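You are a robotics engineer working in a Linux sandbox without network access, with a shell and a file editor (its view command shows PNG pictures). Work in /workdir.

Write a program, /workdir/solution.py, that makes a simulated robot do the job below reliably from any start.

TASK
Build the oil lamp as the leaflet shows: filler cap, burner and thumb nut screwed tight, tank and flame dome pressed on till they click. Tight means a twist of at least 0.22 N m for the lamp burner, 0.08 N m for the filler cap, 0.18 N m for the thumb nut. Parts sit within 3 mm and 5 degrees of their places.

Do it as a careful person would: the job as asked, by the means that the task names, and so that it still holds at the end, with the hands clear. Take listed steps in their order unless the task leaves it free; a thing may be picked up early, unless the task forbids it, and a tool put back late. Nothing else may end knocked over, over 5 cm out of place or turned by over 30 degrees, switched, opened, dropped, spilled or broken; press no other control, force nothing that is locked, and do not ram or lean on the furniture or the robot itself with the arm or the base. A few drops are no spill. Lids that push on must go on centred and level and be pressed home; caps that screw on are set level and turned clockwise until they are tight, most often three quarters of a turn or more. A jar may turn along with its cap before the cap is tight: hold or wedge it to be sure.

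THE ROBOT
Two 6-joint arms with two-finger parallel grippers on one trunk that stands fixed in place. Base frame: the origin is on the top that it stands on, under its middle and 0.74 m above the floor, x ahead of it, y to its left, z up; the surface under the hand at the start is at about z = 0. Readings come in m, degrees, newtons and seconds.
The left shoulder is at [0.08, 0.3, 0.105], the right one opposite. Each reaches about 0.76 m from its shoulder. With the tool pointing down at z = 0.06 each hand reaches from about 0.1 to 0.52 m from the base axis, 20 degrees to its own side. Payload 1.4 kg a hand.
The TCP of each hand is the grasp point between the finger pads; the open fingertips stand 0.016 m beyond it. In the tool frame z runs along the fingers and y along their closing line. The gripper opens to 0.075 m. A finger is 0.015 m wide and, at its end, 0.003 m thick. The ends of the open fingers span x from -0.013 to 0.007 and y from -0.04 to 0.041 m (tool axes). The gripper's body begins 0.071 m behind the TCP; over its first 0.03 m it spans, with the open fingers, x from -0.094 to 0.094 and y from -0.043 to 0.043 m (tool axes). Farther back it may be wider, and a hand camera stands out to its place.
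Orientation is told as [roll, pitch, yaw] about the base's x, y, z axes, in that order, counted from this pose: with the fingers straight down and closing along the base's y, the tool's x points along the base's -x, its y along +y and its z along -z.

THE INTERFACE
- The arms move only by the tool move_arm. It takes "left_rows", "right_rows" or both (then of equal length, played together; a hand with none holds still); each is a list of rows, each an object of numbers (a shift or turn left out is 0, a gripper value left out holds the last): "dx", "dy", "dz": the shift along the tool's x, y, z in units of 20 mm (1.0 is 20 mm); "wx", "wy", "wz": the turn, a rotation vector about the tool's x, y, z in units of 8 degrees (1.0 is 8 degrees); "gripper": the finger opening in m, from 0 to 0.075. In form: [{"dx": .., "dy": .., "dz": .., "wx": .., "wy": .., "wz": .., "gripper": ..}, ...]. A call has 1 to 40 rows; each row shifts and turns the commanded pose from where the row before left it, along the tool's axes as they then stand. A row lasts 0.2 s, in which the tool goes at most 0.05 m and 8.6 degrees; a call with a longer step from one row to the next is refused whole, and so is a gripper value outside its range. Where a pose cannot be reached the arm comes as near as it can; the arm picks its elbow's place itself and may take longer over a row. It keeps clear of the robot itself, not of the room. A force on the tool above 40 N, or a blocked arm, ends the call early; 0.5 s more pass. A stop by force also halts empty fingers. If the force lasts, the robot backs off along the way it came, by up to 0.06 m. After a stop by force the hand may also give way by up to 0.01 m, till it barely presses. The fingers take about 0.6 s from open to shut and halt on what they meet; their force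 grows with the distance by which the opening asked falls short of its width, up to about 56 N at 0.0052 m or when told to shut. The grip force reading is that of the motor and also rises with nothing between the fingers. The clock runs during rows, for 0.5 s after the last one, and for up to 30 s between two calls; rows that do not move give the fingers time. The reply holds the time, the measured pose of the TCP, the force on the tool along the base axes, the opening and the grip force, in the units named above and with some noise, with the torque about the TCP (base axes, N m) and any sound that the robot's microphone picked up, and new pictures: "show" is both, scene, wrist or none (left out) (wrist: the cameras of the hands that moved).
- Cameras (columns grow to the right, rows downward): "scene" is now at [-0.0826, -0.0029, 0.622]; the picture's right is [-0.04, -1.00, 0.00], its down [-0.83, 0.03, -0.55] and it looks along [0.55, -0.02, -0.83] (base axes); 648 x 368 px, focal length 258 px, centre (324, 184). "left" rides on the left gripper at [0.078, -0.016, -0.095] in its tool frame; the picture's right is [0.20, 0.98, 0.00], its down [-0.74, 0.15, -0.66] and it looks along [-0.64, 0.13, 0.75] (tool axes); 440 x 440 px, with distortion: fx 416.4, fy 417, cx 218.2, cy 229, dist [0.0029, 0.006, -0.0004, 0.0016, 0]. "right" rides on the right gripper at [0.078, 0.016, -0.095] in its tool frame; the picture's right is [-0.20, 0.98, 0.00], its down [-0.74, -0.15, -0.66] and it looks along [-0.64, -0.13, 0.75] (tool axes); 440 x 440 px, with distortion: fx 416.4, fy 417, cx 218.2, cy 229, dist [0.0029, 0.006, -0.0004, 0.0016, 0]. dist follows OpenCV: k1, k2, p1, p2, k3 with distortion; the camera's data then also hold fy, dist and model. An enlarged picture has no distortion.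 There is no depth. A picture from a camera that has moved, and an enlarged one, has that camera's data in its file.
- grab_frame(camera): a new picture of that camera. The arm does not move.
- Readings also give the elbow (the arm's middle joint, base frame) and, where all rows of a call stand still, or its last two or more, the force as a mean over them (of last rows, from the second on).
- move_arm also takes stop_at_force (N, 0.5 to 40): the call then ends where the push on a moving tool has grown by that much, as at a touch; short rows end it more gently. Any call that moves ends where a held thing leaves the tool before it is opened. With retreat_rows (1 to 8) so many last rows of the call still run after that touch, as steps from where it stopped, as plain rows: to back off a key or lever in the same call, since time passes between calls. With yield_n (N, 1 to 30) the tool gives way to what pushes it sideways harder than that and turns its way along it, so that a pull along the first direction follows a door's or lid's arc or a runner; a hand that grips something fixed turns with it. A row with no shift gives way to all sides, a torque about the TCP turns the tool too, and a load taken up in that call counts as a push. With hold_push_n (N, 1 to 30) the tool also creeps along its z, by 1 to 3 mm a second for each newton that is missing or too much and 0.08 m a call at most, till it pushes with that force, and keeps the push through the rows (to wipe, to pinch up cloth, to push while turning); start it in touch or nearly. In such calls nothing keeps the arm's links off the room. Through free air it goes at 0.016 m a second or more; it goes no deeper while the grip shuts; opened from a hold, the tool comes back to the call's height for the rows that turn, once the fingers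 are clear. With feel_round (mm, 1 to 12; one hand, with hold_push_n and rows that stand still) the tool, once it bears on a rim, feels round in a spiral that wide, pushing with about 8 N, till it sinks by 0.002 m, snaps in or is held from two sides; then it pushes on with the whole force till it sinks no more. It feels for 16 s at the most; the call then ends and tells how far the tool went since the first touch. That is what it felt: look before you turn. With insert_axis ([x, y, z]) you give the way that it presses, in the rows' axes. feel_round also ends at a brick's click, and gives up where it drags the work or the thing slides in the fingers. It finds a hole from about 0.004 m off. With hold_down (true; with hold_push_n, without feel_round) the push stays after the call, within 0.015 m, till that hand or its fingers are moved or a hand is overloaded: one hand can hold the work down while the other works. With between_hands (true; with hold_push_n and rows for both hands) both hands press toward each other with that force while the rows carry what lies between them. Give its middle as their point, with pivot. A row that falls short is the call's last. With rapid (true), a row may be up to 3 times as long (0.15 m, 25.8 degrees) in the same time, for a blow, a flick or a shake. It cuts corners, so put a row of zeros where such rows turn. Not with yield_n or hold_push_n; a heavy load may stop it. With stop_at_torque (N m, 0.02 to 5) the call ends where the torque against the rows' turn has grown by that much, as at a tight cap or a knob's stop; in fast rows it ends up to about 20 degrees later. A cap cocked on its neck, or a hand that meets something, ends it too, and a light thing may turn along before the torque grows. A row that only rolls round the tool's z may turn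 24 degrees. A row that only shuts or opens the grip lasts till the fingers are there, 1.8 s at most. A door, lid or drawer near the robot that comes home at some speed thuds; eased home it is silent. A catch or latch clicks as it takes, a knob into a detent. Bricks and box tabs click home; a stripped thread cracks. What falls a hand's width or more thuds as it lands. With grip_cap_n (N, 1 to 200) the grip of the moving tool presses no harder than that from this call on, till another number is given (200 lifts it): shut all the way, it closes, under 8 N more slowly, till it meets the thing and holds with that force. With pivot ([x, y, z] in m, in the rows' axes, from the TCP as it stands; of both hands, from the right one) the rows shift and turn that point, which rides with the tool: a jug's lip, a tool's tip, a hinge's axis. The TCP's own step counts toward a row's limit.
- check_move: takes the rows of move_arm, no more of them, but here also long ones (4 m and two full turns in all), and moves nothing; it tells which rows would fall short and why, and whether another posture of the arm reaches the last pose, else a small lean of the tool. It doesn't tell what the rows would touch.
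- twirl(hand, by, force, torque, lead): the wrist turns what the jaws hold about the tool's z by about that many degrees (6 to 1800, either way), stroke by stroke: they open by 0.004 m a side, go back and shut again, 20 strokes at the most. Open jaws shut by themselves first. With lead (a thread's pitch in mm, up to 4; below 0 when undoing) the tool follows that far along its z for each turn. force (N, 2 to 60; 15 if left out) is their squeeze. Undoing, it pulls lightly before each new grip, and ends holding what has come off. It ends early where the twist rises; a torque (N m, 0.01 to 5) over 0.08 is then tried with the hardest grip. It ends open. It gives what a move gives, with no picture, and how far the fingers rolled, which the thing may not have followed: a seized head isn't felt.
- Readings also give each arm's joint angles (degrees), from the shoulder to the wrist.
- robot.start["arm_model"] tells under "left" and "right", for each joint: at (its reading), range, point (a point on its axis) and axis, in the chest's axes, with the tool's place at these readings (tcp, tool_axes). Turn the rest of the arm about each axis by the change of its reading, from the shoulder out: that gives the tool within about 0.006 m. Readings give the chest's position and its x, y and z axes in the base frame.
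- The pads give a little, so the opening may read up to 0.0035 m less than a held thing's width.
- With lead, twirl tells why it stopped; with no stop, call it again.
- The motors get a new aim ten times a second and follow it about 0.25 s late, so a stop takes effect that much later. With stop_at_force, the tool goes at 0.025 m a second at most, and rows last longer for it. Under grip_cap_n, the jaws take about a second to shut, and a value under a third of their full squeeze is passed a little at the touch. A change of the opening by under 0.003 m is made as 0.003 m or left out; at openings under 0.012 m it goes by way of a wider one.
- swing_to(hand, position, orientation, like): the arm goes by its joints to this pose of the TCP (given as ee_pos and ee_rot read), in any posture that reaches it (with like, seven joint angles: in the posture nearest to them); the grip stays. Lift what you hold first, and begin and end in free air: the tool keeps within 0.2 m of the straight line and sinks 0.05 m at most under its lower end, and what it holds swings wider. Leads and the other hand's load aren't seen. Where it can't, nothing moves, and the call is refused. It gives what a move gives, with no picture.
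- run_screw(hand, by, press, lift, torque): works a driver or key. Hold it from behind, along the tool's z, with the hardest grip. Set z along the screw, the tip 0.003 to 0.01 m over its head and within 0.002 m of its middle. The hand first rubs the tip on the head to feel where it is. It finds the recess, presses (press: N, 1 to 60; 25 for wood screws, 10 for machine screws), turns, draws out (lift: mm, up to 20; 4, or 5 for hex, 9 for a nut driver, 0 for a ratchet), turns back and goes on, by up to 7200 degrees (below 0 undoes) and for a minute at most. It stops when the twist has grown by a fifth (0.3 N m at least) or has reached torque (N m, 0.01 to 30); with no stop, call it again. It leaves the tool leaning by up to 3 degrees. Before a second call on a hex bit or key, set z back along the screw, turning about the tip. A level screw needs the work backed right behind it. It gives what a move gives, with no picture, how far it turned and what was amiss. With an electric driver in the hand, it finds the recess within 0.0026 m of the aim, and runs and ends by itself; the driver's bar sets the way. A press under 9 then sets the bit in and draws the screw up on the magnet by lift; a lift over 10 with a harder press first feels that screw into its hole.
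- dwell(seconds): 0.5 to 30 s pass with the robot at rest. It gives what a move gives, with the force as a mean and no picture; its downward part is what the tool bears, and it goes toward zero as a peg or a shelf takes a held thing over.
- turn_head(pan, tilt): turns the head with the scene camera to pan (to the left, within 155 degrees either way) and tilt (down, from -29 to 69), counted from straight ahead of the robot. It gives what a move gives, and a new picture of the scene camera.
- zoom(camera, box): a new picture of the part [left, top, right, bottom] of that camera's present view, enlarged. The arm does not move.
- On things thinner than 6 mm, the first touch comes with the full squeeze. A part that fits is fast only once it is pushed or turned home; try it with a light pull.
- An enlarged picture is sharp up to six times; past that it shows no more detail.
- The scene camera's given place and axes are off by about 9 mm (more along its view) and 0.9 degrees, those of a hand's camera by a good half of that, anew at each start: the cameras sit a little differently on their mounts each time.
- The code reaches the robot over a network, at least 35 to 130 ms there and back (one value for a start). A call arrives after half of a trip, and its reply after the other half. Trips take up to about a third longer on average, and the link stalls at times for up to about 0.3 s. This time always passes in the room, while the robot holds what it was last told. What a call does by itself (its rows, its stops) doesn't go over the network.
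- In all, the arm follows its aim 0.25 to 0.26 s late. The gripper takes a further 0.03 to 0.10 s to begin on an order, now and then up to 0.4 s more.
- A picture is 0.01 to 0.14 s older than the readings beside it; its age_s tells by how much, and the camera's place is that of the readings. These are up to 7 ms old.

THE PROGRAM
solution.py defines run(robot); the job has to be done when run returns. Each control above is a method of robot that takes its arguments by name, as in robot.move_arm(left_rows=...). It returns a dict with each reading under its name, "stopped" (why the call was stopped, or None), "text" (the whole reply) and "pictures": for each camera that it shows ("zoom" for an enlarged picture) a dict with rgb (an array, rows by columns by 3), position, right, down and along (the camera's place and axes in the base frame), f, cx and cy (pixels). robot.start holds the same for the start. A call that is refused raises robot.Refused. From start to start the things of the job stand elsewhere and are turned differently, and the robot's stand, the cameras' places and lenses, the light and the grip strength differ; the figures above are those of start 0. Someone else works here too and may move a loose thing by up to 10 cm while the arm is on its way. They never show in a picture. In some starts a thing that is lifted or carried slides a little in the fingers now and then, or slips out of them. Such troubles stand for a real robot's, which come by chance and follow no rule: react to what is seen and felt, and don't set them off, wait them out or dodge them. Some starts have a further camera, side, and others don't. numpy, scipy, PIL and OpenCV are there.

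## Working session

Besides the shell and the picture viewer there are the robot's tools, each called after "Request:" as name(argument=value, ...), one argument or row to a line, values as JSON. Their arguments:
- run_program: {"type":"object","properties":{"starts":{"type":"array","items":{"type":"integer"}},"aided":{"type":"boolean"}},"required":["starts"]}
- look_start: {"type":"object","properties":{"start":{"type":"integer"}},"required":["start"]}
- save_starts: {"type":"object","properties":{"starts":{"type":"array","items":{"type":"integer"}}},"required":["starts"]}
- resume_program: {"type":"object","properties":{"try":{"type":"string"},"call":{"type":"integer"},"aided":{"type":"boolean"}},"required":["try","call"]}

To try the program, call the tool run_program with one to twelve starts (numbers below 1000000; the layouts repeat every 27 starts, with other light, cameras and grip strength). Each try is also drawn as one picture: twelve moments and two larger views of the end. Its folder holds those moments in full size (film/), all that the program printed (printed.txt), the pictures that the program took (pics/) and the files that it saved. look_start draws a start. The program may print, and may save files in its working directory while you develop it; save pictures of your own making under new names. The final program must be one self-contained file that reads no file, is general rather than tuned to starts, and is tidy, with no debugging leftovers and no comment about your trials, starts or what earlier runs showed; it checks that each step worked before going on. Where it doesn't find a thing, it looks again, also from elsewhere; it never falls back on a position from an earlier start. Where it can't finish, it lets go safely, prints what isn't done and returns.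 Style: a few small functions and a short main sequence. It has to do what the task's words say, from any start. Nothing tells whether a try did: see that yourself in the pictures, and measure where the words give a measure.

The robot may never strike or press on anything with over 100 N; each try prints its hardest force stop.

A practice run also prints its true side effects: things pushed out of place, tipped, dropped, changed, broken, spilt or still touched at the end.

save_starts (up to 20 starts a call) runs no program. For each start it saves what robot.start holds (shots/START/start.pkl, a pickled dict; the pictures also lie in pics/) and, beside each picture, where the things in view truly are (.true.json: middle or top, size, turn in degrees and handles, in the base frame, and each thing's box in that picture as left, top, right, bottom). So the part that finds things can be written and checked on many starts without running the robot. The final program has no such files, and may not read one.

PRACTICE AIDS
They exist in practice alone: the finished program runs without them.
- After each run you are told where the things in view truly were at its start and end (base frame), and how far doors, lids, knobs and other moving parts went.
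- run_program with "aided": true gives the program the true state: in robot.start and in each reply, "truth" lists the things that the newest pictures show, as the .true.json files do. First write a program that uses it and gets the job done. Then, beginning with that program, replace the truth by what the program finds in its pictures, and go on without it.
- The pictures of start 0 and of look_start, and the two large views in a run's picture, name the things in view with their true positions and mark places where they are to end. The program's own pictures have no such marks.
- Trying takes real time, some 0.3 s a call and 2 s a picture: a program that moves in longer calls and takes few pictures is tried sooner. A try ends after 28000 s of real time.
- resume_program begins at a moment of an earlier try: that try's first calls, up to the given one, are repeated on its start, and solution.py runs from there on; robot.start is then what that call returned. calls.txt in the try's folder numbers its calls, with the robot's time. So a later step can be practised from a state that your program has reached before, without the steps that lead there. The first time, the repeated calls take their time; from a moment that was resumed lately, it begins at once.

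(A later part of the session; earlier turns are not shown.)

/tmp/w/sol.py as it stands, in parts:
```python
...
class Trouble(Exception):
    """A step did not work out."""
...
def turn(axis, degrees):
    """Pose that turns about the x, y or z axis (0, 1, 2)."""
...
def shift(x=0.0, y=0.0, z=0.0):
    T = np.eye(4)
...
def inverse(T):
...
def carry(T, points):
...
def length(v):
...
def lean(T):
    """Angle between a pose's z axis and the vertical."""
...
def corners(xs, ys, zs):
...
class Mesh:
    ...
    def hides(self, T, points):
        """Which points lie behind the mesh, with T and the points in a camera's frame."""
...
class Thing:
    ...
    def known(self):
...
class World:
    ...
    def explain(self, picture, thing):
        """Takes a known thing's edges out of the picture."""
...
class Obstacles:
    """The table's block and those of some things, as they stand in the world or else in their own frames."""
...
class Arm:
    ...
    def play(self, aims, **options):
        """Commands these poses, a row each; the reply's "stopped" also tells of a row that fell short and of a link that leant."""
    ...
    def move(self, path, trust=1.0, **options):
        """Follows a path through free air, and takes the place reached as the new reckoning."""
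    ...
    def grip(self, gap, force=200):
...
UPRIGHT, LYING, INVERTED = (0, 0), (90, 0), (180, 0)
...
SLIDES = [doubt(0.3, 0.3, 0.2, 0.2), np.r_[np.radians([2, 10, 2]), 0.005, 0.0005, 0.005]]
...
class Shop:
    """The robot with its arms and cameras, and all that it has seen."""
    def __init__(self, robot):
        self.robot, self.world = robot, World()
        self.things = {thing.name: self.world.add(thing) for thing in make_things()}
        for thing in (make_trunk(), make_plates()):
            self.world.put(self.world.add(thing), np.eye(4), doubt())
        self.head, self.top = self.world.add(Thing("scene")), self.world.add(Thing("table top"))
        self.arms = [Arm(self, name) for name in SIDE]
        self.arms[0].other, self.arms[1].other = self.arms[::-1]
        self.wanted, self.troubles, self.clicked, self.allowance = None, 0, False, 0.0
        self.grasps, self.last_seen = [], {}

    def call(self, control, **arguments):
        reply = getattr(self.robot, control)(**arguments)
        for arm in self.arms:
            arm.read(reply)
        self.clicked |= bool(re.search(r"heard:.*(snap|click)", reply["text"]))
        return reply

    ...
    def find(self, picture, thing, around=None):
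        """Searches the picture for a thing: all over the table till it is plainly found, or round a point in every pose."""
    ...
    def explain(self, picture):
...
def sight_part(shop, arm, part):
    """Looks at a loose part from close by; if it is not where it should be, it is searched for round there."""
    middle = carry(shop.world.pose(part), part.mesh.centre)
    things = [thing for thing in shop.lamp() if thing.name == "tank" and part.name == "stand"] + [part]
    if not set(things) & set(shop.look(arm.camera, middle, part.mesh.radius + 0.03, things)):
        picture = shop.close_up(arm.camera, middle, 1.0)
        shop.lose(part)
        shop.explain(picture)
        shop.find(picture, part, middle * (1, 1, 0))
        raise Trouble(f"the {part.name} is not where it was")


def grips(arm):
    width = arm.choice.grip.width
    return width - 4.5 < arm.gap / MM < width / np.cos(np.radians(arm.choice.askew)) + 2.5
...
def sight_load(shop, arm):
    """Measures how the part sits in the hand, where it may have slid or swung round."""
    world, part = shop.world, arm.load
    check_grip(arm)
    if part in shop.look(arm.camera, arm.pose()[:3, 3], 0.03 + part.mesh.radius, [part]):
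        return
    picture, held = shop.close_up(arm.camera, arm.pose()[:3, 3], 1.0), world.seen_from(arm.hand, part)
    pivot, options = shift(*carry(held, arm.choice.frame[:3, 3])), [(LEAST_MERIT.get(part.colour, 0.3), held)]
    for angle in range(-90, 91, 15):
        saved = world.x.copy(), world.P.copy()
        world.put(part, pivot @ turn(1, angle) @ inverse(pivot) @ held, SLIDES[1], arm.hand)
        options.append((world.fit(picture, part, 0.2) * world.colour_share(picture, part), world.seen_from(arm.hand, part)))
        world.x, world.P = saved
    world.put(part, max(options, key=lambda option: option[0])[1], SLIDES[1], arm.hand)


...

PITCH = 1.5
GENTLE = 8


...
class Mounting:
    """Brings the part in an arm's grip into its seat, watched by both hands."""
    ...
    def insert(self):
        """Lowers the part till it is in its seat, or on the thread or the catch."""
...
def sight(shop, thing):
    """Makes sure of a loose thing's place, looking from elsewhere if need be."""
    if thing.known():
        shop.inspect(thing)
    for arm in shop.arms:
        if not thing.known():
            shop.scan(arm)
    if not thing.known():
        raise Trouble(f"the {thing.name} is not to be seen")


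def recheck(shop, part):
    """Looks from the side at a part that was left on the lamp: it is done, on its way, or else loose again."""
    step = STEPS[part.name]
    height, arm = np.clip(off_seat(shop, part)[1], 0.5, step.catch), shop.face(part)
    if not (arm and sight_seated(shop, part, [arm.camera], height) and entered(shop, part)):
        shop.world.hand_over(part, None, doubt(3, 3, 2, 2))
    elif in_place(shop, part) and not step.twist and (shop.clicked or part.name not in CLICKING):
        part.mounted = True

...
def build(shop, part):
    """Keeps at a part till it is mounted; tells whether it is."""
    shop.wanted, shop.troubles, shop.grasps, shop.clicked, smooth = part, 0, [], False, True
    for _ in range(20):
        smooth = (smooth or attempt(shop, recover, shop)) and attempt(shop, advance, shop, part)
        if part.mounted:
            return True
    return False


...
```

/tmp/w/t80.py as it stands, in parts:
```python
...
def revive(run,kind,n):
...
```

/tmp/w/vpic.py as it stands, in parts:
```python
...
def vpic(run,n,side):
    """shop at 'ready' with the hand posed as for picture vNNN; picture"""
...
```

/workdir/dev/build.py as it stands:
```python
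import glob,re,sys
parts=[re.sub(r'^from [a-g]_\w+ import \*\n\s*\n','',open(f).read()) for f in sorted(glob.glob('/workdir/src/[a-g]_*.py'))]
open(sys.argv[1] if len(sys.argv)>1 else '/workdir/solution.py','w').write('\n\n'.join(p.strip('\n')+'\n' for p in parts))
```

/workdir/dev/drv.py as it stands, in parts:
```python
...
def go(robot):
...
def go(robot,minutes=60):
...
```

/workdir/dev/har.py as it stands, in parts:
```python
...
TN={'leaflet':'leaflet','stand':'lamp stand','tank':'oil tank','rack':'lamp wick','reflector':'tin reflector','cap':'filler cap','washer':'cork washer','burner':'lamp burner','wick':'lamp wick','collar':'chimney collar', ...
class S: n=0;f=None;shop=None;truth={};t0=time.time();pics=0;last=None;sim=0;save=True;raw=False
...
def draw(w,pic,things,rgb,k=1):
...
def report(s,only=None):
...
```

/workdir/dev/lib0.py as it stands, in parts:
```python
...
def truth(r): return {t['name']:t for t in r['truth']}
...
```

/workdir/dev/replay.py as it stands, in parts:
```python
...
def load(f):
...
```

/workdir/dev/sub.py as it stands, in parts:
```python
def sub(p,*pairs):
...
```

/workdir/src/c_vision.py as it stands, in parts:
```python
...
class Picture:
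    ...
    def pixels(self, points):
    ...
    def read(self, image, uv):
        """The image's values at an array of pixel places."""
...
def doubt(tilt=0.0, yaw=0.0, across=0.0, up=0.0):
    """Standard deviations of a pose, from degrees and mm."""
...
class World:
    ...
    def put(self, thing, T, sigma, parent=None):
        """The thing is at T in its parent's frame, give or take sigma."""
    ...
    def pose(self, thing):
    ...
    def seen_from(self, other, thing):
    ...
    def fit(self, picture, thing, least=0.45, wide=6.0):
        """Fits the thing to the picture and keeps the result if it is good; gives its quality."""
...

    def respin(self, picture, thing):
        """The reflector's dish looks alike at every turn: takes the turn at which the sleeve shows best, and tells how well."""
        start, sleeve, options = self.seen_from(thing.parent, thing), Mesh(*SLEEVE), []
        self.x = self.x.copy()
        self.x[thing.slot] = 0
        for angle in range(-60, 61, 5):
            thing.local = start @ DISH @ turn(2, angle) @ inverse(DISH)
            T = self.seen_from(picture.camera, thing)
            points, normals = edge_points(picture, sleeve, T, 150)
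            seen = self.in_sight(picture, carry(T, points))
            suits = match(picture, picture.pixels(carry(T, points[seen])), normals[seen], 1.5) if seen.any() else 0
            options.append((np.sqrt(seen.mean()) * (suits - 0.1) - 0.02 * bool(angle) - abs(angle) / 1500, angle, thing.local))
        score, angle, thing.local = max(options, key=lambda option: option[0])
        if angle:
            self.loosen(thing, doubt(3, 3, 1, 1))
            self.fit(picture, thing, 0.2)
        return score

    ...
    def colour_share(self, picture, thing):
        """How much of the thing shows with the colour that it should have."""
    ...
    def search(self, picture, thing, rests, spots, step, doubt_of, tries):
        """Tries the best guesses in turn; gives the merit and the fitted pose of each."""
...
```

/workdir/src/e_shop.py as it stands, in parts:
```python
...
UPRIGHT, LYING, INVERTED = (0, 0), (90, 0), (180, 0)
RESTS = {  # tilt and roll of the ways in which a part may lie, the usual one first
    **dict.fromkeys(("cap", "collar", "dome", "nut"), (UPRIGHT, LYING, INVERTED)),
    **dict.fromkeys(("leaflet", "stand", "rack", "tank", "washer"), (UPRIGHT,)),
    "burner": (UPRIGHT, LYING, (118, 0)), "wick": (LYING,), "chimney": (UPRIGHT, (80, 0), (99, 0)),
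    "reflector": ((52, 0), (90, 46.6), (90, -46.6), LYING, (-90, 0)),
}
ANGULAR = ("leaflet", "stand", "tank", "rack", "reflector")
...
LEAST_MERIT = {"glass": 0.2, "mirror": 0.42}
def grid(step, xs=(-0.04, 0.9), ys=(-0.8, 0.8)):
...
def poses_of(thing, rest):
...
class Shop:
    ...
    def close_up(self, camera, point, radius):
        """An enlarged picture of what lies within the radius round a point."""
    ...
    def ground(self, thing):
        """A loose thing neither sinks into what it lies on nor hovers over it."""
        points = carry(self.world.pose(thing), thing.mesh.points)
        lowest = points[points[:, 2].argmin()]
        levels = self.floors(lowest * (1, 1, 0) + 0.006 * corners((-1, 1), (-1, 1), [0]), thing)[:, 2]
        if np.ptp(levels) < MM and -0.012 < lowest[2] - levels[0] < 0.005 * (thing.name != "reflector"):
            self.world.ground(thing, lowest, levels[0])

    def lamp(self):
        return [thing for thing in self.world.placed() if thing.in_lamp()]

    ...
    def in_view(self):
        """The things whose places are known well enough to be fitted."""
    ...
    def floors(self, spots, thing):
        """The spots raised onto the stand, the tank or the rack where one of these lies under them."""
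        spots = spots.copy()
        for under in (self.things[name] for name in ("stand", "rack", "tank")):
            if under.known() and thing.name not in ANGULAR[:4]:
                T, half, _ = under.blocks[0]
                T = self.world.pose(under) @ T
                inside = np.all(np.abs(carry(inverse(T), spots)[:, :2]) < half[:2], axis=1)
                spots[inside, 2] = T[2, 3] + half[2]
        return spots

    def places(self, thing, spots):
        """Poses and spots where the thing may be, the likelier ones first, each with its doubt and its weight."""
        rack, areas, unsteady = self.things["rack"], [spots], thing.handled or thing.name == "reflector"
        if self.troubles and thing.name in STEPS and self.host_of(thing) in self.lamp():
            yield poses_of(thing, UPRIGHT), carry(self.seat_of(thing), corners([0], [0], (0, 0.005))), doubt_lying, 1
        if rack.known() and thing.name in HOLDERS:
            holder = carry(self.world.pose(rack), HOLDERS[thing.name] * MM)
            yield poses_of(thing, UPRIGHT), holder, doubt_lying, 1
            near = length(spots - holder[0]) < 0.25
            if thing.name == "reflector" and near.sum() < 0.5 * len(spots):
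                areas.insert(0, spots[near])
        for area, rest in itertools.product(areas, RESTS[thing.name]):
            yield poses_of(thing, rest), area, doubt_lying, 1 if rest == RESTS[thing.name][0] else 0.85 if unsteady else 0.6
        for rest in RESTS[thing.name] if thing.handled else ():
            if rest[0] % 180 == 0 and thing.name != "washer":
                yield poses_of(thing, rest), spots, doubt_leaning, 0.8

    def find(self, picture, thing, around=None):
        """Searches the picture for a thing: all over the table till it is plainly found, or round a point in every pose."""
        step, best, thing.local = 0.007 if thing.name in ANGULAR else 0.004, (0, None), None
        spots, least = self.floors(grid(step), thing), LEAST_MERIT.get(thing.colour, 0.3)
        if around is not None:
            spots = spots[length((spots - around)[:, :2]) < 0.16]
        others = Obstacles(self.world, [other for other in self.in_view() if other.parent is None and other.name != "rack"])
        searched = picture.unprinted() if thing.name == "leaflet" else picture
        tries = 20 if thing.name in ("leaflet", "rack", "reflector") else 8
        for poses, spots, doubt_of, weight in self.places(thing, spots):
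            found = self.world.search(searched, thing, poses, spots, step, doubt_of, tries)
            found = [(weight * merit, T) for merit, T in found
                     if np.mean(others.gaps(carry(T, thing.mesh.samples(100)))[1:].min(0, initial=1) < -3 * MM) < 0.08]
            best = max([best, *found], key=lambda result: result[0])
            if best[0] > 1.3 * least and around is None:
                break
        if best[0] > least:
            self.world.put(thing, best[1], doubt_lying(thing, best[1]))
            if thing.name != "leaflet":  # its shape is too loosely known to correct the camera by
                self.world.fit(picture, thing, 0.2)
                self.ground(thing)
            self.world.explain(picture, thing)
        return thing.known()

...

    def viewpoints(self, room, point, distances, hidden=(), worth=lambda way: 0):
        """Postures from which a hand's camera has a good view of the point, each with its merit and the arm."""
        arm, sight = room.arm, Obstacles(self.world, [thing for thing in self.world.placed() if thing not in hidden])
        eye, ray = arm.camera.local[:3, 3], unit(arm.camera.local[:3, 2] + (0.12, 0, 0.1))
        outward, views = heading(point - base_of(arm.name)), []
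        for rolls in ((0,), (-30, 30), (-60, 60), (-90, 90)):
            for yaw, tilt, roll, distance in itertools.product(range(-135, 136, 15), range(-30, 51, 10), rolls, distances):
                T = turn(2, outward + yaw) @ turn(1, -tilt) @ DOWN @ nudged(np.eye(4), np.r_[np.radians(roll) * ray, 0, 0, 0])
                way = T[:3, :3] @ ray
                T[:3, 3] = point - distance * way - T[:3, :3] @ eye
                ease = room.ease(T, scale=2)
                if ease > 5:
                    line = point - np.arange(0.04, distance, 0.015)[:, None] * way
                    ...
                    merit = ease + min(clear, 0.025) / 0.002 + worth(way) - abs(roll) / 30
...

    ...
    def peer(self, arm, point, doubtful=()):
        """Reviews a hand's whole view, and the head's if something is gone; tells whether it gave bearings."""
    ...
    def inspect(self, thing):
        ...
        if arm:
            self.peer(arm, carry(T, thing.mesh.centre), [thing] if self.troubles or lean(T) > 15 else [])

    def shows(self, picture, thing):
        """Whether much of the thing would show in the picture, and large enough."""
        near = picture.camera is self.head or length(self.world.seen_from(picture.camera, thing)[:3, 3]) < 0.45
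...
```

View /tmp/w/wk.jpg

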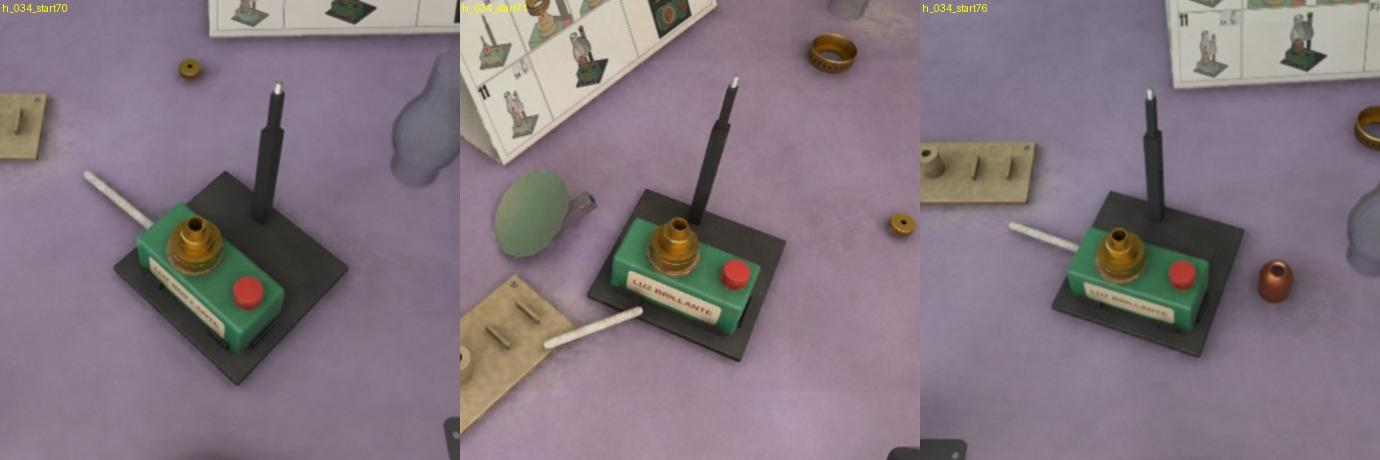

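```bash
cd /workdir; sed -n 75,175p src/a_geometry.py | grep -n "def \|class " ; grep -n -A22 "def hides" src/a_geometry.py; grep -n -A14 "def samples" src/a_geometry.py; sed -n 1,40p src/d_arm.py; grep -n "!!\|> \|find\|look\|review" runs/034_start72/trace.txt | sed -n 12,50p | cut -c1-170
```

```text
4:def unit(v):
8:def heading(v):
12:def lean(T):
17:def wrapped(degrees):
21:def spun_like(T, other):
37:def base_of(hand):
41:def chain(hand, q):
55:def tool_pose(hand, q):
59:def joints_for(hand, T):
79:def joint_room(q):
84:def weight_torques(hand, q):
93:def pose_of(position, rpy):
97:def camera_pose(picture):
267:    def hides(self, T, points):
268-        """Which points lie behind the mesh, with T and the points in a camera's frame."""
269-        centre = carry(T, self.centre)
270-        beside = length(np.cross(unit(points), centre)) > self.radius
271-        hidden = np.zeros(len(points), bool)
272-        if beside.all():
273-            return hidden
274-        a, b, c = carry(T, self.points)[self.faces[self.facing(inverse(T)[:3, 3])].T]
275-        planes = [np.cross(b, a), np.cross(c, b), np.cross(a, c)]
276-        rays = points[~beside]
277-        ray, face = np.nonzero((rays @ planes[0].T >= 0) & (rays @ planes[1].T >= 0) & (rays @ planes[2].T >= 0))
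278-        share = np.sum(a * planes[1], axis=1)[face] / np.sum(rays[ray] * sum(planes)[face], axis=1)
279-        hidden[np.flatnonzero(~beside)[ray[(1 - share) * length(rays[ray]) > 0.3 * MM]]] = True
280-        return hidden
259:    def samples(self, count, eye=None):
260-        """Points spread over the faces, or over those that are turned to eye."""
261-        slant = 1 if eye is None else np.maximum(np.sum(self.normals * unit(eye - self.middles), axis=1), 0)
262-        seen = np.cumsum(self.areas * slant)
263-        faces = self.faces[np.searchsorted(seen, (np.arange(count) + 0.5) * seen[-1] / count)]
264-        shares = np.random.default_rng(0).dirichlet((1.5, 1.5, 1.5), count)
265-        return np.sum(self.points[faces] * shares[..., None], axis=1)
266-
267-    def hides(self, T, points):
268-        """Which points lie behind the mesh, with T and the points in a camera's frame."""
269-        centre = carry(T, self.centre)
270-        beside = length(np.cross(unit(points), centre)) > self.radius
271-        hidden = np.zeros(len(points), bool)
272-        if beside.all():
273-            return hidden
from c_vision import *


# ---------------------------------------------------------------- keeping clear

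LEVERS = np.radians([0.5, 0.5, 0.45, 0.28, 0.22, 0.16])
PARKED = np.array([0.0, -25, 70, 45, 90, 0])
TABLE = block((-2000, 2000), (-2000, 2000), (-100, 0))
RANDOM = np.random.default_rng(0)


class Obstacles:
    """The table's block and those of some things, as they stand in the world or else in their own frames."""

    def __init__(self, world, things):
        blocks = [(thing, world.pose(thing) @ T if world else T, *rest) for thing in things for T, *rest in thing.blocks]
        self.owners, poses, halves, rounded = zip((None, *TABLE), *blocks)
        self.views = np.array([inverse(T) for T in poses])
        self.halves, self.rounded = np.array(halves)[:, None], np.array(rounded)

    def gaps(self, points):
        """The distance of each block from each point."""
        at = points @ self.views[:, :3, :3].swapaxes(1, 2) + self.views[:, None, :3, 3]
        at[self.rounded, :, 0], at[self.rounded, :, 1] = length(at[self.rounded, :, :2]), 0
        beyond = np.abs(at) - self.halves
        return length(np.maximum(beyond, 0)) + np.minimum(beyond.max(2), 0)


class Room:
    """What an arm must keep clear of; its fingers and load may come close to the near things."""

    def __init__(self, arm, gap=None, near=(), but=(), loaded=True):
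        world, other = arm.world, arm.other
        self.arm = arm
        self.obstacles = Obstacles(world, [thing for thing in world.placed() if thing is not arm.load and thing not in but])
        self.others = arm_balls(other.name, PARKED if other in but else other.joints(), hand_balls(other.name, other.gap))
        self.balls = hand_balls(arm.name, arm.gap if gap is None else gap)
        if arm.load and loaded:
            points = carry(world.seen_from(arm.hand, arm.load), arm.load.mesh.samples(50))
            self.balls = np.vstack([np.c_[points, np.zeros(50)], self.balls])
23:  find wick True 1.5s
24:  find collar True 2.4s
25:  find dome True 1.8s
26:  find nut True 2.3s
27:  find chimney True 4.8s
28:  find reflector True 14.9s
58:> slide_on (real 177s)
59:> take stand right w66 f3 t0 a0 (real 182s)
62:  #62 look R: fingers 0.84/0.1, stand 0.46/2.0, tank 0.76/1.7 
64:  #64 look R: fingers 0.79/0.1, stand 0.55/1.2, tank 0.92/0.2 
72:> let_go right (real 200s)
75:  #74 look R: fingers 0.75/0.0, stand 0.42/2.2, tank 0.88/4.5, washer 0.73/1.5 
80:> mount tank (real 215s)
81:> take tank left w58 f0 t5 a0 (real 217s)
84:  #84 look L: fingers 0.77/0.1, tank 0.66/0.6, stand 0.62/4.4, rack 0.52/0.8, washer 0.80/0.3 
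86:  #86 look L: fingers 0.84/0.0, tank 0.63/0.1, stand 0.65/1.5, rack 0.53/0.6, washer 0.66/0.3 
93:  #93 look L: fingers 0.88/0.1, tank 0.73/0.6, stand 0.77/1.1, rack 0.65/1.4 
95:!! injected at [256.1  25.5  60.4] lean 2
99:!! tank: dropped
100:> recover (real 243s)
110:  find tank True 9.1s
115:  find tank False 13.8s
116:  #120 review gone ['tank'] tank ?
122:> mount tank (real 334s)
126:> make_room tank (real 338s)
131:> set_aside tank (real 341s)
134:> take tank right w58 f1 t45 a10 (real 343s)
138:  #147 look R: fingers 0.82/0.1, stand 0.73/2.0, washer 0.50/0.1, wick 0.64/2.0 MISS tank
139:  find tank False 16.0s
140:!! tank: the tank is not where it was
141:> recover (real 368s)
151:  find tank True 3.2s
156:  find tank False 4.7s
157:  #170 review gone ['tank'] tank ?
163:> mount tank (real 429s)
166:> make_room tank (real 432s)
171:> set_aside tank (real 434s)
174:> take tank right w58 f1 t45 a10 (real 436s)
178:  #196 look R: fingers 0.71/0.1, stand 0.80/1.4, washer 0.53/0.2, wick 0.69/1.5 MISS tank
```

```bash
cd /workdir/runs/034_start72; sed -n 100,121p trace.txt | grep -v "^#" | cut -c1-330; ls v11*survey* v12*; python3 - <<'E'
from PIL import Image
import glob
s=Image.open(sorted(glob.glob('v1[01]*_survey.jpg'))[0]);print(s.size)
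W=Image.new('RGB',(1380,460));W.paste(s.crop((650,350,1110,810)),(0,0));W.paste(Image.open('v120_review.jpg'),(470,0));W.paste(Image.open('v147.jpg'),(920,0));W.save('/tmp/w/tk.jpg',quality=90)
E
```

```text
> recover (real 243s)
  #116 bearings scene True stand 0.51/0.1, rack 0.66/0.1, cap 0.68/0.1, washer 0.82/0.1, burner 0.56/0.0, wick 0.67/0.1, collar 0.63/0.1, dome 0.69/0.2, nut 0.68/0.1, chimney 0.51/0.1, reflector 0.73/0.1
  find tank True 9.1s
  survey stand [283,-14,105]; tank [267,11,33]; rack [411,253,50]; leaflet [659,-265,131]; cap [393,-254,8]; washer [410,196,10]; burner [266,-479,22]; wick [409,249,60]; collar [311,-330,9]; dome [497,-314,19]; nut [229,-182,7]; chimney [454,-461,80]; reflector [392,397,18] L57
  #120 bearings right camera True stand 0.57/0.2, rack 0.38/0.1, washer 0.56/0.1, wick 0.68/0.2, reflector 0.71/0.1
  find tank False 13.8s
  #120 review gone ['tank'] tank ?
  #133 bearings scene True stand 0.61/0.1, tank 0.52/0.1, rack 0.66/0.1, cap 0.67/0.1, washer 0.81/0.1, burner 0.57/0.0, wick 0.69/0.0, collar 0.62/0.0, dome 0.69/0.1, nut 0.68/0.1, chimney 0.53/0.0, reflector 0.71/0.1
  survey stand [283,-14,105]; tank [267,11,33]; rack [410,253,49]; leaflet [659,-265,131]; cap [394,-254,8]; washer [410,196,10]; burner [267,-478,22]; wick [409,249,60]; collar [311,-330,9]; dome [497,-314,19]; nut [229,-182,7]; chimney [454,-460,80]; reflector [391,397,18] L57
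v116_survey.jpg
v120.jpg
v120_review.jpg
(1814, 1030)
```

View /tmp/w/tk.jpg

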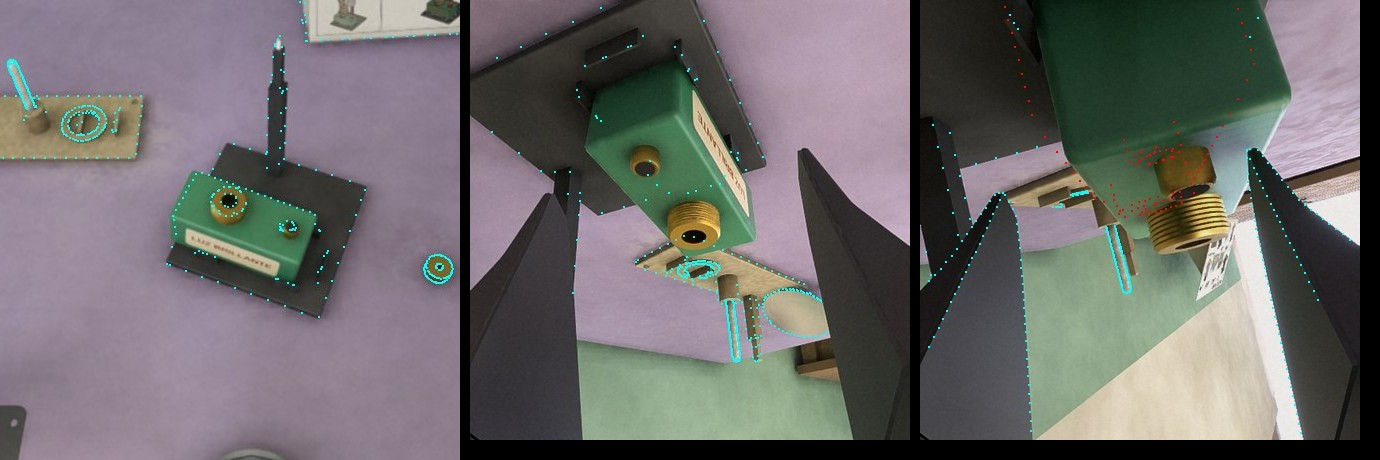

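```bash
cd /workdir; cp -r src bak/src_035pre; python3 - <<'E'
import sys; sys.path.insert(0,'dev'); from sub import sub
sub('e_shop.py',
(('''        points = carry(self.world.pose(thing), thing.mesh.points)
        lowest = points[points[:, 2].argmin()]''','''    def lamp(self):'''),
'''        for _ in range(1 + thing.handled):
            points = carry(self.world.pose(thing), thing.mesh.points)
            levels = [self.floors((points + aside) * (1, 1, 0), thing)[:, 2] for aside in 0.006 * corners((-1, 1), (-1, 1), [0])]
            heights = points[:, 2] - np.min(levels, axis=0)
            i = heights.argmin()
            if np.ptp(levels, axis=0)[i] < MM and -0.015 < heights[i] < 0.005 * (thing.name != "reflector"):
                self.world.ground(thing, points[i], levels[0][i])

    def lamp(self):'''),
('''            if under.known() and thing.name not in ANGULAR[:4]:''',
'''            if under.known() and under is not thing and thing.name in STEPS and (thing.handled or thing.name != "tank"):'''),
('''            if rest[0] % 180 == 0 and thing.name != "washer":
                yield poses_of(thing, rest), spots, doubt_leaning, 0.8
''','''            if rest[0] % 180 == 0 and thing.name != "washer":
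                yield poses_of(thing, rest), spots, doubt_leaning, 0.8
            if thing.name in STEPS and rest == RESTS[thing.name][0]:
                yield poses_of(thing, rest), spots[spots[:, 2] > 0] + 0.01 * UP, doubt_leaning, 0.8

    def likely_spots(self, picture, thing, step, around):
        """Spots on the table, perhaps only those round a point; for the white wick, none that the leaflet hides or adjoins."""
        spots, leaflet = grid(step), self.things["leaflet"]
        if around is not None:
            spots = spots[length((spots - around)[:, :2]) < 0.16]
        if thing.handled:
            spots = spots[self.on_top(spots, -0.03)]
        if thing.name == "wick" and leaflet.known():
            view, T = inverse(self.world.pose(picture.camera)), self.world.seen_from(picture.camera, leaflet)
            for aside in 0.018 * corners((-1, 1), (-1, 1), [0]):
                spots = spots[~leaflet.mesh.hides(T, carry(view, spots + aside))]
        return self.floors(spots, thing)
'''),
('''        spots, least = self.floors(grid(step), thing), LEAST_MERIT.get(thing.colour, 0.3)
        if around is not None:
            spots = spots[length((spots - around)[:, :2]) < 0.16]
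        others = Obstacles(self.world, [other for other in self.in_view() if other.parent is None and other.name != "rack"])
''','''        spots, least = self.likely_spots(picture, thing, step, around), LEAST_MERIT.get(thing.colour, 0.3)
        beds = ("rack", "stand")[:1 + thing.handled]
        others = Obstacles(self.world, [other for other in self.in_view() if other.parent is None and other.name not in beds])
'''),
('''    def viewpoints(self''','''    def on_top(self, spots, margin):
        """Which spots lie so far within the table's edges."""
        on, (low, high) = carry(inverse(self.world.pose(self.top)), spots)[:, :2], self.top.edges
        return np.all((on > low + margin) & (on < high - margin), axis=1)

    def viewpoints(self'''),
('''            self.peer(arm, carry(T, thing.mesh.centre), [thing] if self.troubles or lean(T) > 15 else [])
''','''            self.peer(arm, carry(T, thing.mesh.centre), [thing] if self.troubles or lean(T) > 15 else [])
            if thing.known() and self.shows(self.close_up(arm.camera, carry(T, thing.mesh.centre), 1.0), thing):
                self.turned_over(arm.camera, thing)
'''),
)
E
grep -n "self.top.edges\|top.edges" src/*.py
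```

```text
src/e_shop.py:243:        self.top.edges = np.array([(left, front), (right, back)]) * MM
src/e_shop.py:248:        on, (low, high) = carry(inverse(self.world.pose(self.top)), spots)[:, :2], self.top.edges
src/f_job.py:241:    low, high = shop.top.edges
```

```bash
cd /workdir; python3 - <<'E'
import sys; sys.path.insert(0,'dev'); from sub import sub
sub('c_vision.py',
('''    def respin(self''','''    def trial(self, picture, thing, T, sigma):
        """How well the thing fits from that pose on its parent, and the pose reached; nothing is changed."""
        saved = self.x.copy(), self.P.copy(), thing.local
        self.put(thing, T, sigma, thing.parent)
        result = self.fit(picture, thing, 0.2) * self.colour_share(picture, thing), self.seen_from(thing.parent, thing)
        self.x, self.P, thing.local = saved
        return result

    def respin(self'''))
sub('e_shop.py',
('''            if thing.known() and self.shows(self.close_up(arm.camera, carry(T, thing.mesh.centre), 1.0), thing):
                self.turned_over(arm.camera, thing)
''','''            if thing.known():
                self.turned_over(arm.camera, thing)

    def turned_over(self, camera, thing):
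        """A part that has tumbled may look much the same either way up; tells whether the other way fits, and takes that."""
        T = self.world.pose(thing)
        if thing.parent or not (thing.handled and INVERTED in RESTS[thing.name] and abs(T[2, 2]) > 0.9):
            return False
        picture = self.close_up(camera, carry(T, thing.mesh.centre), thing.mesh.radius + 0.03)
        over = T @ shift(z=thing.mesh.points[:, 2].max()) @ turn(0, 180)
        (same, _), (other, over) = (self.world.trial(picture, thing, pose, doubt(3, 0, 5, 2)) for pose in (T, over))
        if other > max(same * (1 + 0.1 * over[2, 2]), LEAST_MERIT.get(thing.colour, 0.3)):
            self.world.put(thing, over, doubt(1, 0, 3, 2))
            self.ground(thing)
            return True
        return False
'''))
sub('f_job.py',
('''        raise Trouble(f"the {part.name} is not where it was")

''','''        raise Trouble(f"the {part.name} is not where it was")
    if shop.turned_over(arm.camera, part):
        raise Trouble(f"the {part.name} lies the other way up")

'''),
('''    low, high = shop.top.edges
    on = carry(inverse(shop.world.pose(shop.top)), spots)[:, :2]
    spots = spots[np.all((on > low + 0.1) & (on < high - 0.1), axis=1)]
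''','''    spots = spots[shop.on_top(spots, 0.1)]
'''),
(('''    pivot, options = shift(*carry(held''','''    world.put(part, max(options, key=lambda option: option[0])[1], SLIDES[1], arm.hand)'''),
'''    pivot, options = shift(*carry(held, arm.choice.frame[:3, 3])), [(LEAST_MERIT.get(part.colour, 0.3), held)]
    options += [world.trial(picture, part, pivot @ turn(1, a) @ inverse(pivot) @ held, SLIDES[1]) for a in range(-90, 91, 15)]
    world.put(part, max(options, key=lambda option: option[0])[1], SLIDES[1], arm.hand)'''))
sub('e_shop.py',
('''        self.grasps, self.last_seen = [], {}
''','''        self.grasps, self.last_seen, self.time = [], {}, 0.0
'''),
('''        self.clicked |= bool(''','''        self.time = reply["time"]
        self.clicked |= bool('''))
sub('g_mount.py',
('''PITCH = 1.5
''','''PITCH = 1.5
PATIENCE = 4800
'''),
('''        if part.mounted:
            return True
    return False
''','''        if part.mounted or shop.time > PATIENCE:
            break
    return part.mounted
'''))
E
cat dev/sub.py; tail -32 src/f_job.py | head -0; grep -n -A12 "^def sight_load" src/f_job.py; grep -n -A14 "def ground" src/e_shop.py; python3 dev/build.py /tmp/w/sol.py && python3 dev/lint.py
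```

```text
def sub(p,*pairs):
    p='/workdir/src/'+p;s=open(p).read()
    for a,b in pairs:
        if isinstance(a,tuple):
            assert s.count(a[0])==1,(p,a[0],s.count(a[0]))
            i=s.index(a[0]);j=s.index(a[1],i+1) if a[1] else len(s);s=s[:i]+b+s[j:]
        else:
            assert s.count(a)==1,(p,a,s.count(a))
            s=s.replace(a,b)
    open(p,'w').write(s)
364:def sight_load(shop, arm):
365-    """Measures how the part sits in the hand, where it may have slid or swung round."""
366-    world, part = shop.world, arm.load
367-    check_grip(arm)
368-    if part in shop.look(arm.camera, arm.pose()[:3, 3], 0.03 + part.mesh.radius, [part]):
369-        return
370-    picture, held = shop.close_up(arm.camera, arm.pose()[:3, 3], 1.0), world.seen_from(arm.hand, part)
371-    pivot, options = shift(*carry(held, arm.choice.frame[:3, 3])), [(LEAST_MERIT.get(part.colour, 0.3), held)]
372-    options += [world.trial(picture, part, pivot @ turn(1, a) @ inverse(pivot) @ held, SLIDES[1]) for a in range(-90, 91, 15)]
373-    world.put(part, max(options, key=lambda option: option[0])[1], SLIDES[1], arm.hand)    world.put(part, max(options, key=lambda option: option[0])[1], SLIDES[1], arm.hand)
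374-
375-
376-# ---------------------------------------------------------------- the stand's place
127:    def ground(self, thing):
128-        """A loose thing neither sinks into what it lies on nor hovers over it."""
129-        for _ in range(1 + thing.handled):
130-            points = carry(self.world.pose(thing), thing.mesh.points)
131-            levels = [self.floors((points + aside) * (1, 1, 0), thing)[:, 2] for aside in 0.006 * corners((-1, 1), (-1, 1), [0])]
132-            heights = points[:, 2] - np.min(levels, axis=0)
133-            i = heights.argmin()
134-            if np.ptp(levels, axis=0)[i] < MM and -0.015 < heights[i] < 0.005 * (thing.name != "reflector"):
135-                self.world.ground(thing, points[i], levels[0][i])
136-
137-    def lamp(self):    def lamp(self):
138-        return [thing for thing in self.world.placed() if thing.in_lamp()]
139-
140-    def host_of(self, part):
141-        return self.things[STEPS[part.name].host]Traceback (most recent call last):
  File "/workdir/dev/lint.py", line 2, in <module>
    src=open('/tmp/w/sol.py').read();top=symtable.symtable(src,'s','exec');G={s.get_name() for s in top.get_symbols() if s.is_assigned() or s.is_imported() or s.is_namespace()};used=set()
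                                         ~~~~~~~~~~~~~~~~~^^^^^^^^^^^^^^^^
    top = _symtable.symtable(code, filename, compile_type)
  File "s", line 1312
    def lamp(self):    def lamp(self):
                       ^^^
SyntaxError: invalid syntax
```

```bash
cd /workdir; python3 - <<'E'
import sys; sys.path.insert(0,'dev'); from sub import sub
sub('e_shop.py',('    def lamp(self):    def lamp(self):','    def lamp(self):'))
l='    world.put(part, max(options, key=lambda option: option[0])[1], SLIDES[1], arm.hand)'
sub('f_job.py',(l+l,l))
E
python3 dev/build.py /tmp/w/sol.py && python3 dev/lint.py; cd /tmp/w; cat > t84.py <<'E'
from t80 import *
for a in sys.argv[1:]:
    run,kind,n,name=a.split(':')
    shop,pic=revive(run,kind,n);w=shop.world;th=shop.things[name];around=w.pose(th)[:3,3]*(1,1,0) if kind!='head' else None;th.local=None;shop.troubles=1
    shop.explain(pic);t=time.time();r=shop.find(pic,th,around);print(a,r,report(shop,[name]),'%.0fs'%(time.time()-t),'low %.0f'%(carry(w.pose(th),th.mesh.points)[:,2].min()*1e3) if r else '')
    Image.fromarray(draw(w,pic,[(th,1)],pic.rgb)).save('/tmp/w/f_%s_%s.jpg'%(run,n),quality=90)
E
export OMP_NUM_THREADS=1; python3 t84.py 034_start70:head:996:wick 034_start71:head:989:wick 034_start76:head:998:wick > o1.txt 2>&1 & python3 t84.py 034_start72:review:120:tank 034_start72:review:170:tank 034_start72:raw:147:tank; wait; cat o1.txt
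```

```text
unused {'run'}
unused methods []
2450 lines; long 6
034_start72:review:120:tank True tank [260,14,50] L6 6s low 10
034_start72:review:170:tank True tank [259,14,51] L6 6s low 10
034_start72:raw:147:tank False tank ? 8s 
034_start70:head:996:wick True wick [315,94,0] L91 3s low -6
034_start71:head:989:wick True wick [259,-63,0] L93 2s low -8
034_start76:head:998:wick True wick [325,162,5] L90 2s low -0
```

```bash
cd /workdir; sed -i 's/-0.015 < heights\[i\]/-0.025 < heights[i]/' src/e_shop.py; cd /tmp/w; export OMP_NUM_THREADS=1; cat > t85.py <<'E'
from vpic import *
import re
def test(run,n,side,name):
    shop,pic=vpic(run,n,side);w=shop.world;th=shop.things[name]
    for t in shop.things.values(): t.local=None
    spots=grid(0.004);C=inverse(w.pose(pic.camera));uv=pic.pixels(carry(C,spots));spots=spots[length(uv-220)<150]
    r=w.search(pic,th,poses_of(th,UPRIGHT),spots,0.004,doubt_lying,3)
    if not r: print('none');return
    T=r[0][1];w.put(th,T,doubt())
    print(run,n,name,*['%.2f'%w.trial(pic,th,p,doubt(3,0,5,2))[0] for p in (T,T@shift(z=th.mesh.points[:,2].max())@turn(0,180))])
for run in sys.argv[1:]:
    L=open('/workdir/runs/%s/trace.txt'%run).read()
    for name in ('cap','collar','dome','nut'):
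        m=re.search(r'> take %s .*?#(\d+) look (\w)'%name,L,re.S)
        if m: test(run,int(m[1]),m[2],name)
E
python3 t84.py 034_start70:head:996:wick 034_start71:head:989:wick 034_start76:head:998:wick > o1.txt 2>&1 & python3 t85.py 033_start57 033_start61 033_start63 033_start64; wait; cat o1.txt
```

```text
033_start57 246 cap 0.70 0.37
033_start57 67 collar 0.45 0.14
033_start57 625 dome 0.68 0.21
033_start57 849 nut 0.31 0.17
033_start61 366 cap 0.72 0.39
033_start61 706 collar 0.49 0.32
033_start61 761 dome 0.71 0.17
033_start61 993 nut 0.76 0.45
033_start63 178 cap 0.78 0.42
033_start63 529 collar 0.50 0.27
033_start63 60 dome 0.64 0.20
033_start63 713 nut 0.52 0.35
033_start64 180 cap 0.49 0.28
033_start64 576 collar 0.00 0.00
033_start64 646 dome 0.57 0.21
033_start64 844 nut 0.37 0.21
034_start70:head:996:wick True wick [315,94,0] L91 2s low -6
034_start71:head:989:wick True wick [259,-63,0] L93 2s low -8
034_start76:head:998:wick True wick [325,162,5] L90 2s low -0
```

```bash
cd /workdir; python3 - <<'E'
import sys; sys.path.insert(0,'dev'); from sub import sub
sub('e_shop.py',('''            if np.ptp(levels, axis=0)[i] < MM and -0.025 < heights[i] < 0.005 * (thing.name != "reflector"):
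                self.world.ground(thing, points[i], levels[0][i])
''','''            if -0.025 < heights[i] < 0.005 * (thing.name != "reflector" and np.ptp(levels, axis=0)[i] < MM):
                self.world.ground(thing, points[i], points[i, 2] - heights[i])
'''))
E
cd /tmp/w; export OMP_NUM_THREADS=1; python3 t84.py 034_start70:head:996:wick 034_start71:head:989:wick 034_start76:head:998:wick; cd /workdir; grep -n "review.*wick" runs/034_start7[016]/trace.txt | head -8 | cut -c1-150; sed -n 1,60p dev/f3.py
```

```text
034_start70:head:996:wick True wick [313,94,4] L89 2s low -0
034_start71:head:989:wick True wick [253,-65,13] L87 2s low 6
034_start76:head:998:wick True wick [325,162,5] L90 2s low -0
runs/034_start70/trace.txt:797:  #765 review gone [] wick [600,12,5] L88
runs/034_start70/trace.txt:830:  #803 review gone [] wick [647,14,8] L85
runs/034_start70/trace.txt:850:  #825 review gone [] wick [584,-54,2] L102
runs/034_start71/trace.txt:634:  #600 review gone [] wick [664,-150,-8] L87
runs/034_start71/trace.txt:654:  #622 review gone [] wick [610,-97,-9] L103
runs/034_start71/trace.txt:674:  #644 review gone [] wick [713,-219,6] L91
runs/034_start71/trace.txt:694:  #666 review gone [] wick [714,-222,5] L90
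runs/034_start71/trace.txt:714:  #688 review gone [] wick [680,-206,8] L86
from fake import *
def settled(th,X):
    if th.name in ANGULAR: return X
    r=min(RESTS[th.name],key=lambda r:abs(r[0]-lean(X)));return shift(*X[:2,3])@resting(th,r,heading(X[:,2])-90)@turn(2,37)
def chainplan(shop,th,n=4):
    shop.wanted=th
    o=[]
    for k in range(n):
        t=time.time();a,c=plan_mount(shop,th)
        if a: return o+['MOUNT '+a.name[0]+' '+ch(c)]
        W=takings(shop,th)
        if not W: return o+['NO TAKING']
        try: X,a,c=find_laying(shop,th,W)
        except Trouble as e: return o+[str(e).upper()]
        o+=['lay %s L%.0f r%.0f %s %s (%.0fs)'%((X[:2,3]*1e3).round(),lean(X),np.degrees(np.arcsin(X[2,0])),a.name[0],ch(c),time.time()-t)];shop.world.put(th,settled(th,X),doubt())
    return o+['LOOP']
if __name__=='__main__':
    for s in ():
        shop=make(s);place(shop);seat(shop,list(STEPS)[:7]);print(s,*chainplan(shop,shop.things['reflector']))
    rng=np.random.default_rng(0)
    for n in sys.argv[1:]:
      for rest in RESTS[n][n!='wick':]:
        for k in range(3):
            shop=make(1);place(shop);seat(shop,list(STEPS)[:list(STEPS).index(n)]);th=shop.things[n];shop.wanted=th
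            sp,room=free_spots(shop,th,NOWHERE);sp=sp[length(sp-(.25,0,0))<.33];p=sp[rng.integers(len(sp))]
            shop.world.put(th,shift(*p)@resting(th,rest,rng.uniform(0,360)),doubt());print(n,rest,(p[:2]*1e3).round(),*chainplan(shop,th))
```

```bash
cd /workdir; cat >> dev/drv.py <<'E'
def short(only,drops):
    """builds only these parts; drops[name] times the part is dropped on its way to the lamp"""
    import random
    rng=random.Random(os.getcwd());b=g_mount.build;g_mount.build=lambda shop,p:b(shop,p) if p.name in only else True
    f,ap=Arm.go_along,Mounting.approach;S.carry=False
    def approach(job):
        S.carry=True
        try: ap(job)
        finally: S.carry=False
    def g(arm,path):
        if S.carry and arm.load and drops.get(arm.load.name,0)>0 and len(path)>4:
            drops[arm.load.name]-=1;arm.move(path[:rng.randint(2,len(path))]);p=arm.world.pose(arm.load)
            T('!! injected at',p[:3,3]*1e3,'lean %.0f'%lean(p));arm.grip(min(arm.gap+0.02,OPEN));arm.play([arm.aim]*3);arm.grip(0,30)
            raise Trouble('dropped')
        f(arm,path)
    Arm.go_along,Mounting.approach=g,approach
_over2=Shop.turned_over
def turned_over(s,cam,th):
    r=_over2(s,cam,th)
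    if th.handled and th.name in SQUAT: tr=S.truth.get(TN[th.name]) or {};T('  over?',th.name,r,'L%.0f'%lean(s.world.pose(th)),'true tilt',tr.get('tilt'))
    return r
Shop.turned_over=turned_over
E
cat > solution.py <<'E'
import sys; sys.path.insert(0,'/workdir/dev')
from drv import *
def run(robot):
    k=int(os.getcwd().split('start')[-1])
    if k<81: short(['nut'],{'nut':3})
    else: short(['tank','washer','burner','wick'],{'wick':2,'tank':k%2})
    go(robot,32)
E
cat dev/sum.sh
```

```text
#!/bin/bash
# summary of a batch
for d in /workdir/runs/$1_start*; do echo "--- ${d##*/}: $(grep '^== built' $d/trace.txt | awk '{printf "%s%s %s ", $3, ($4=="True"?"":"(NO)"), $5}')"; grep '^!!\|^== final\|^back\|Error' $d/trace.txt | uniq -c | cut -c5-200; done
```

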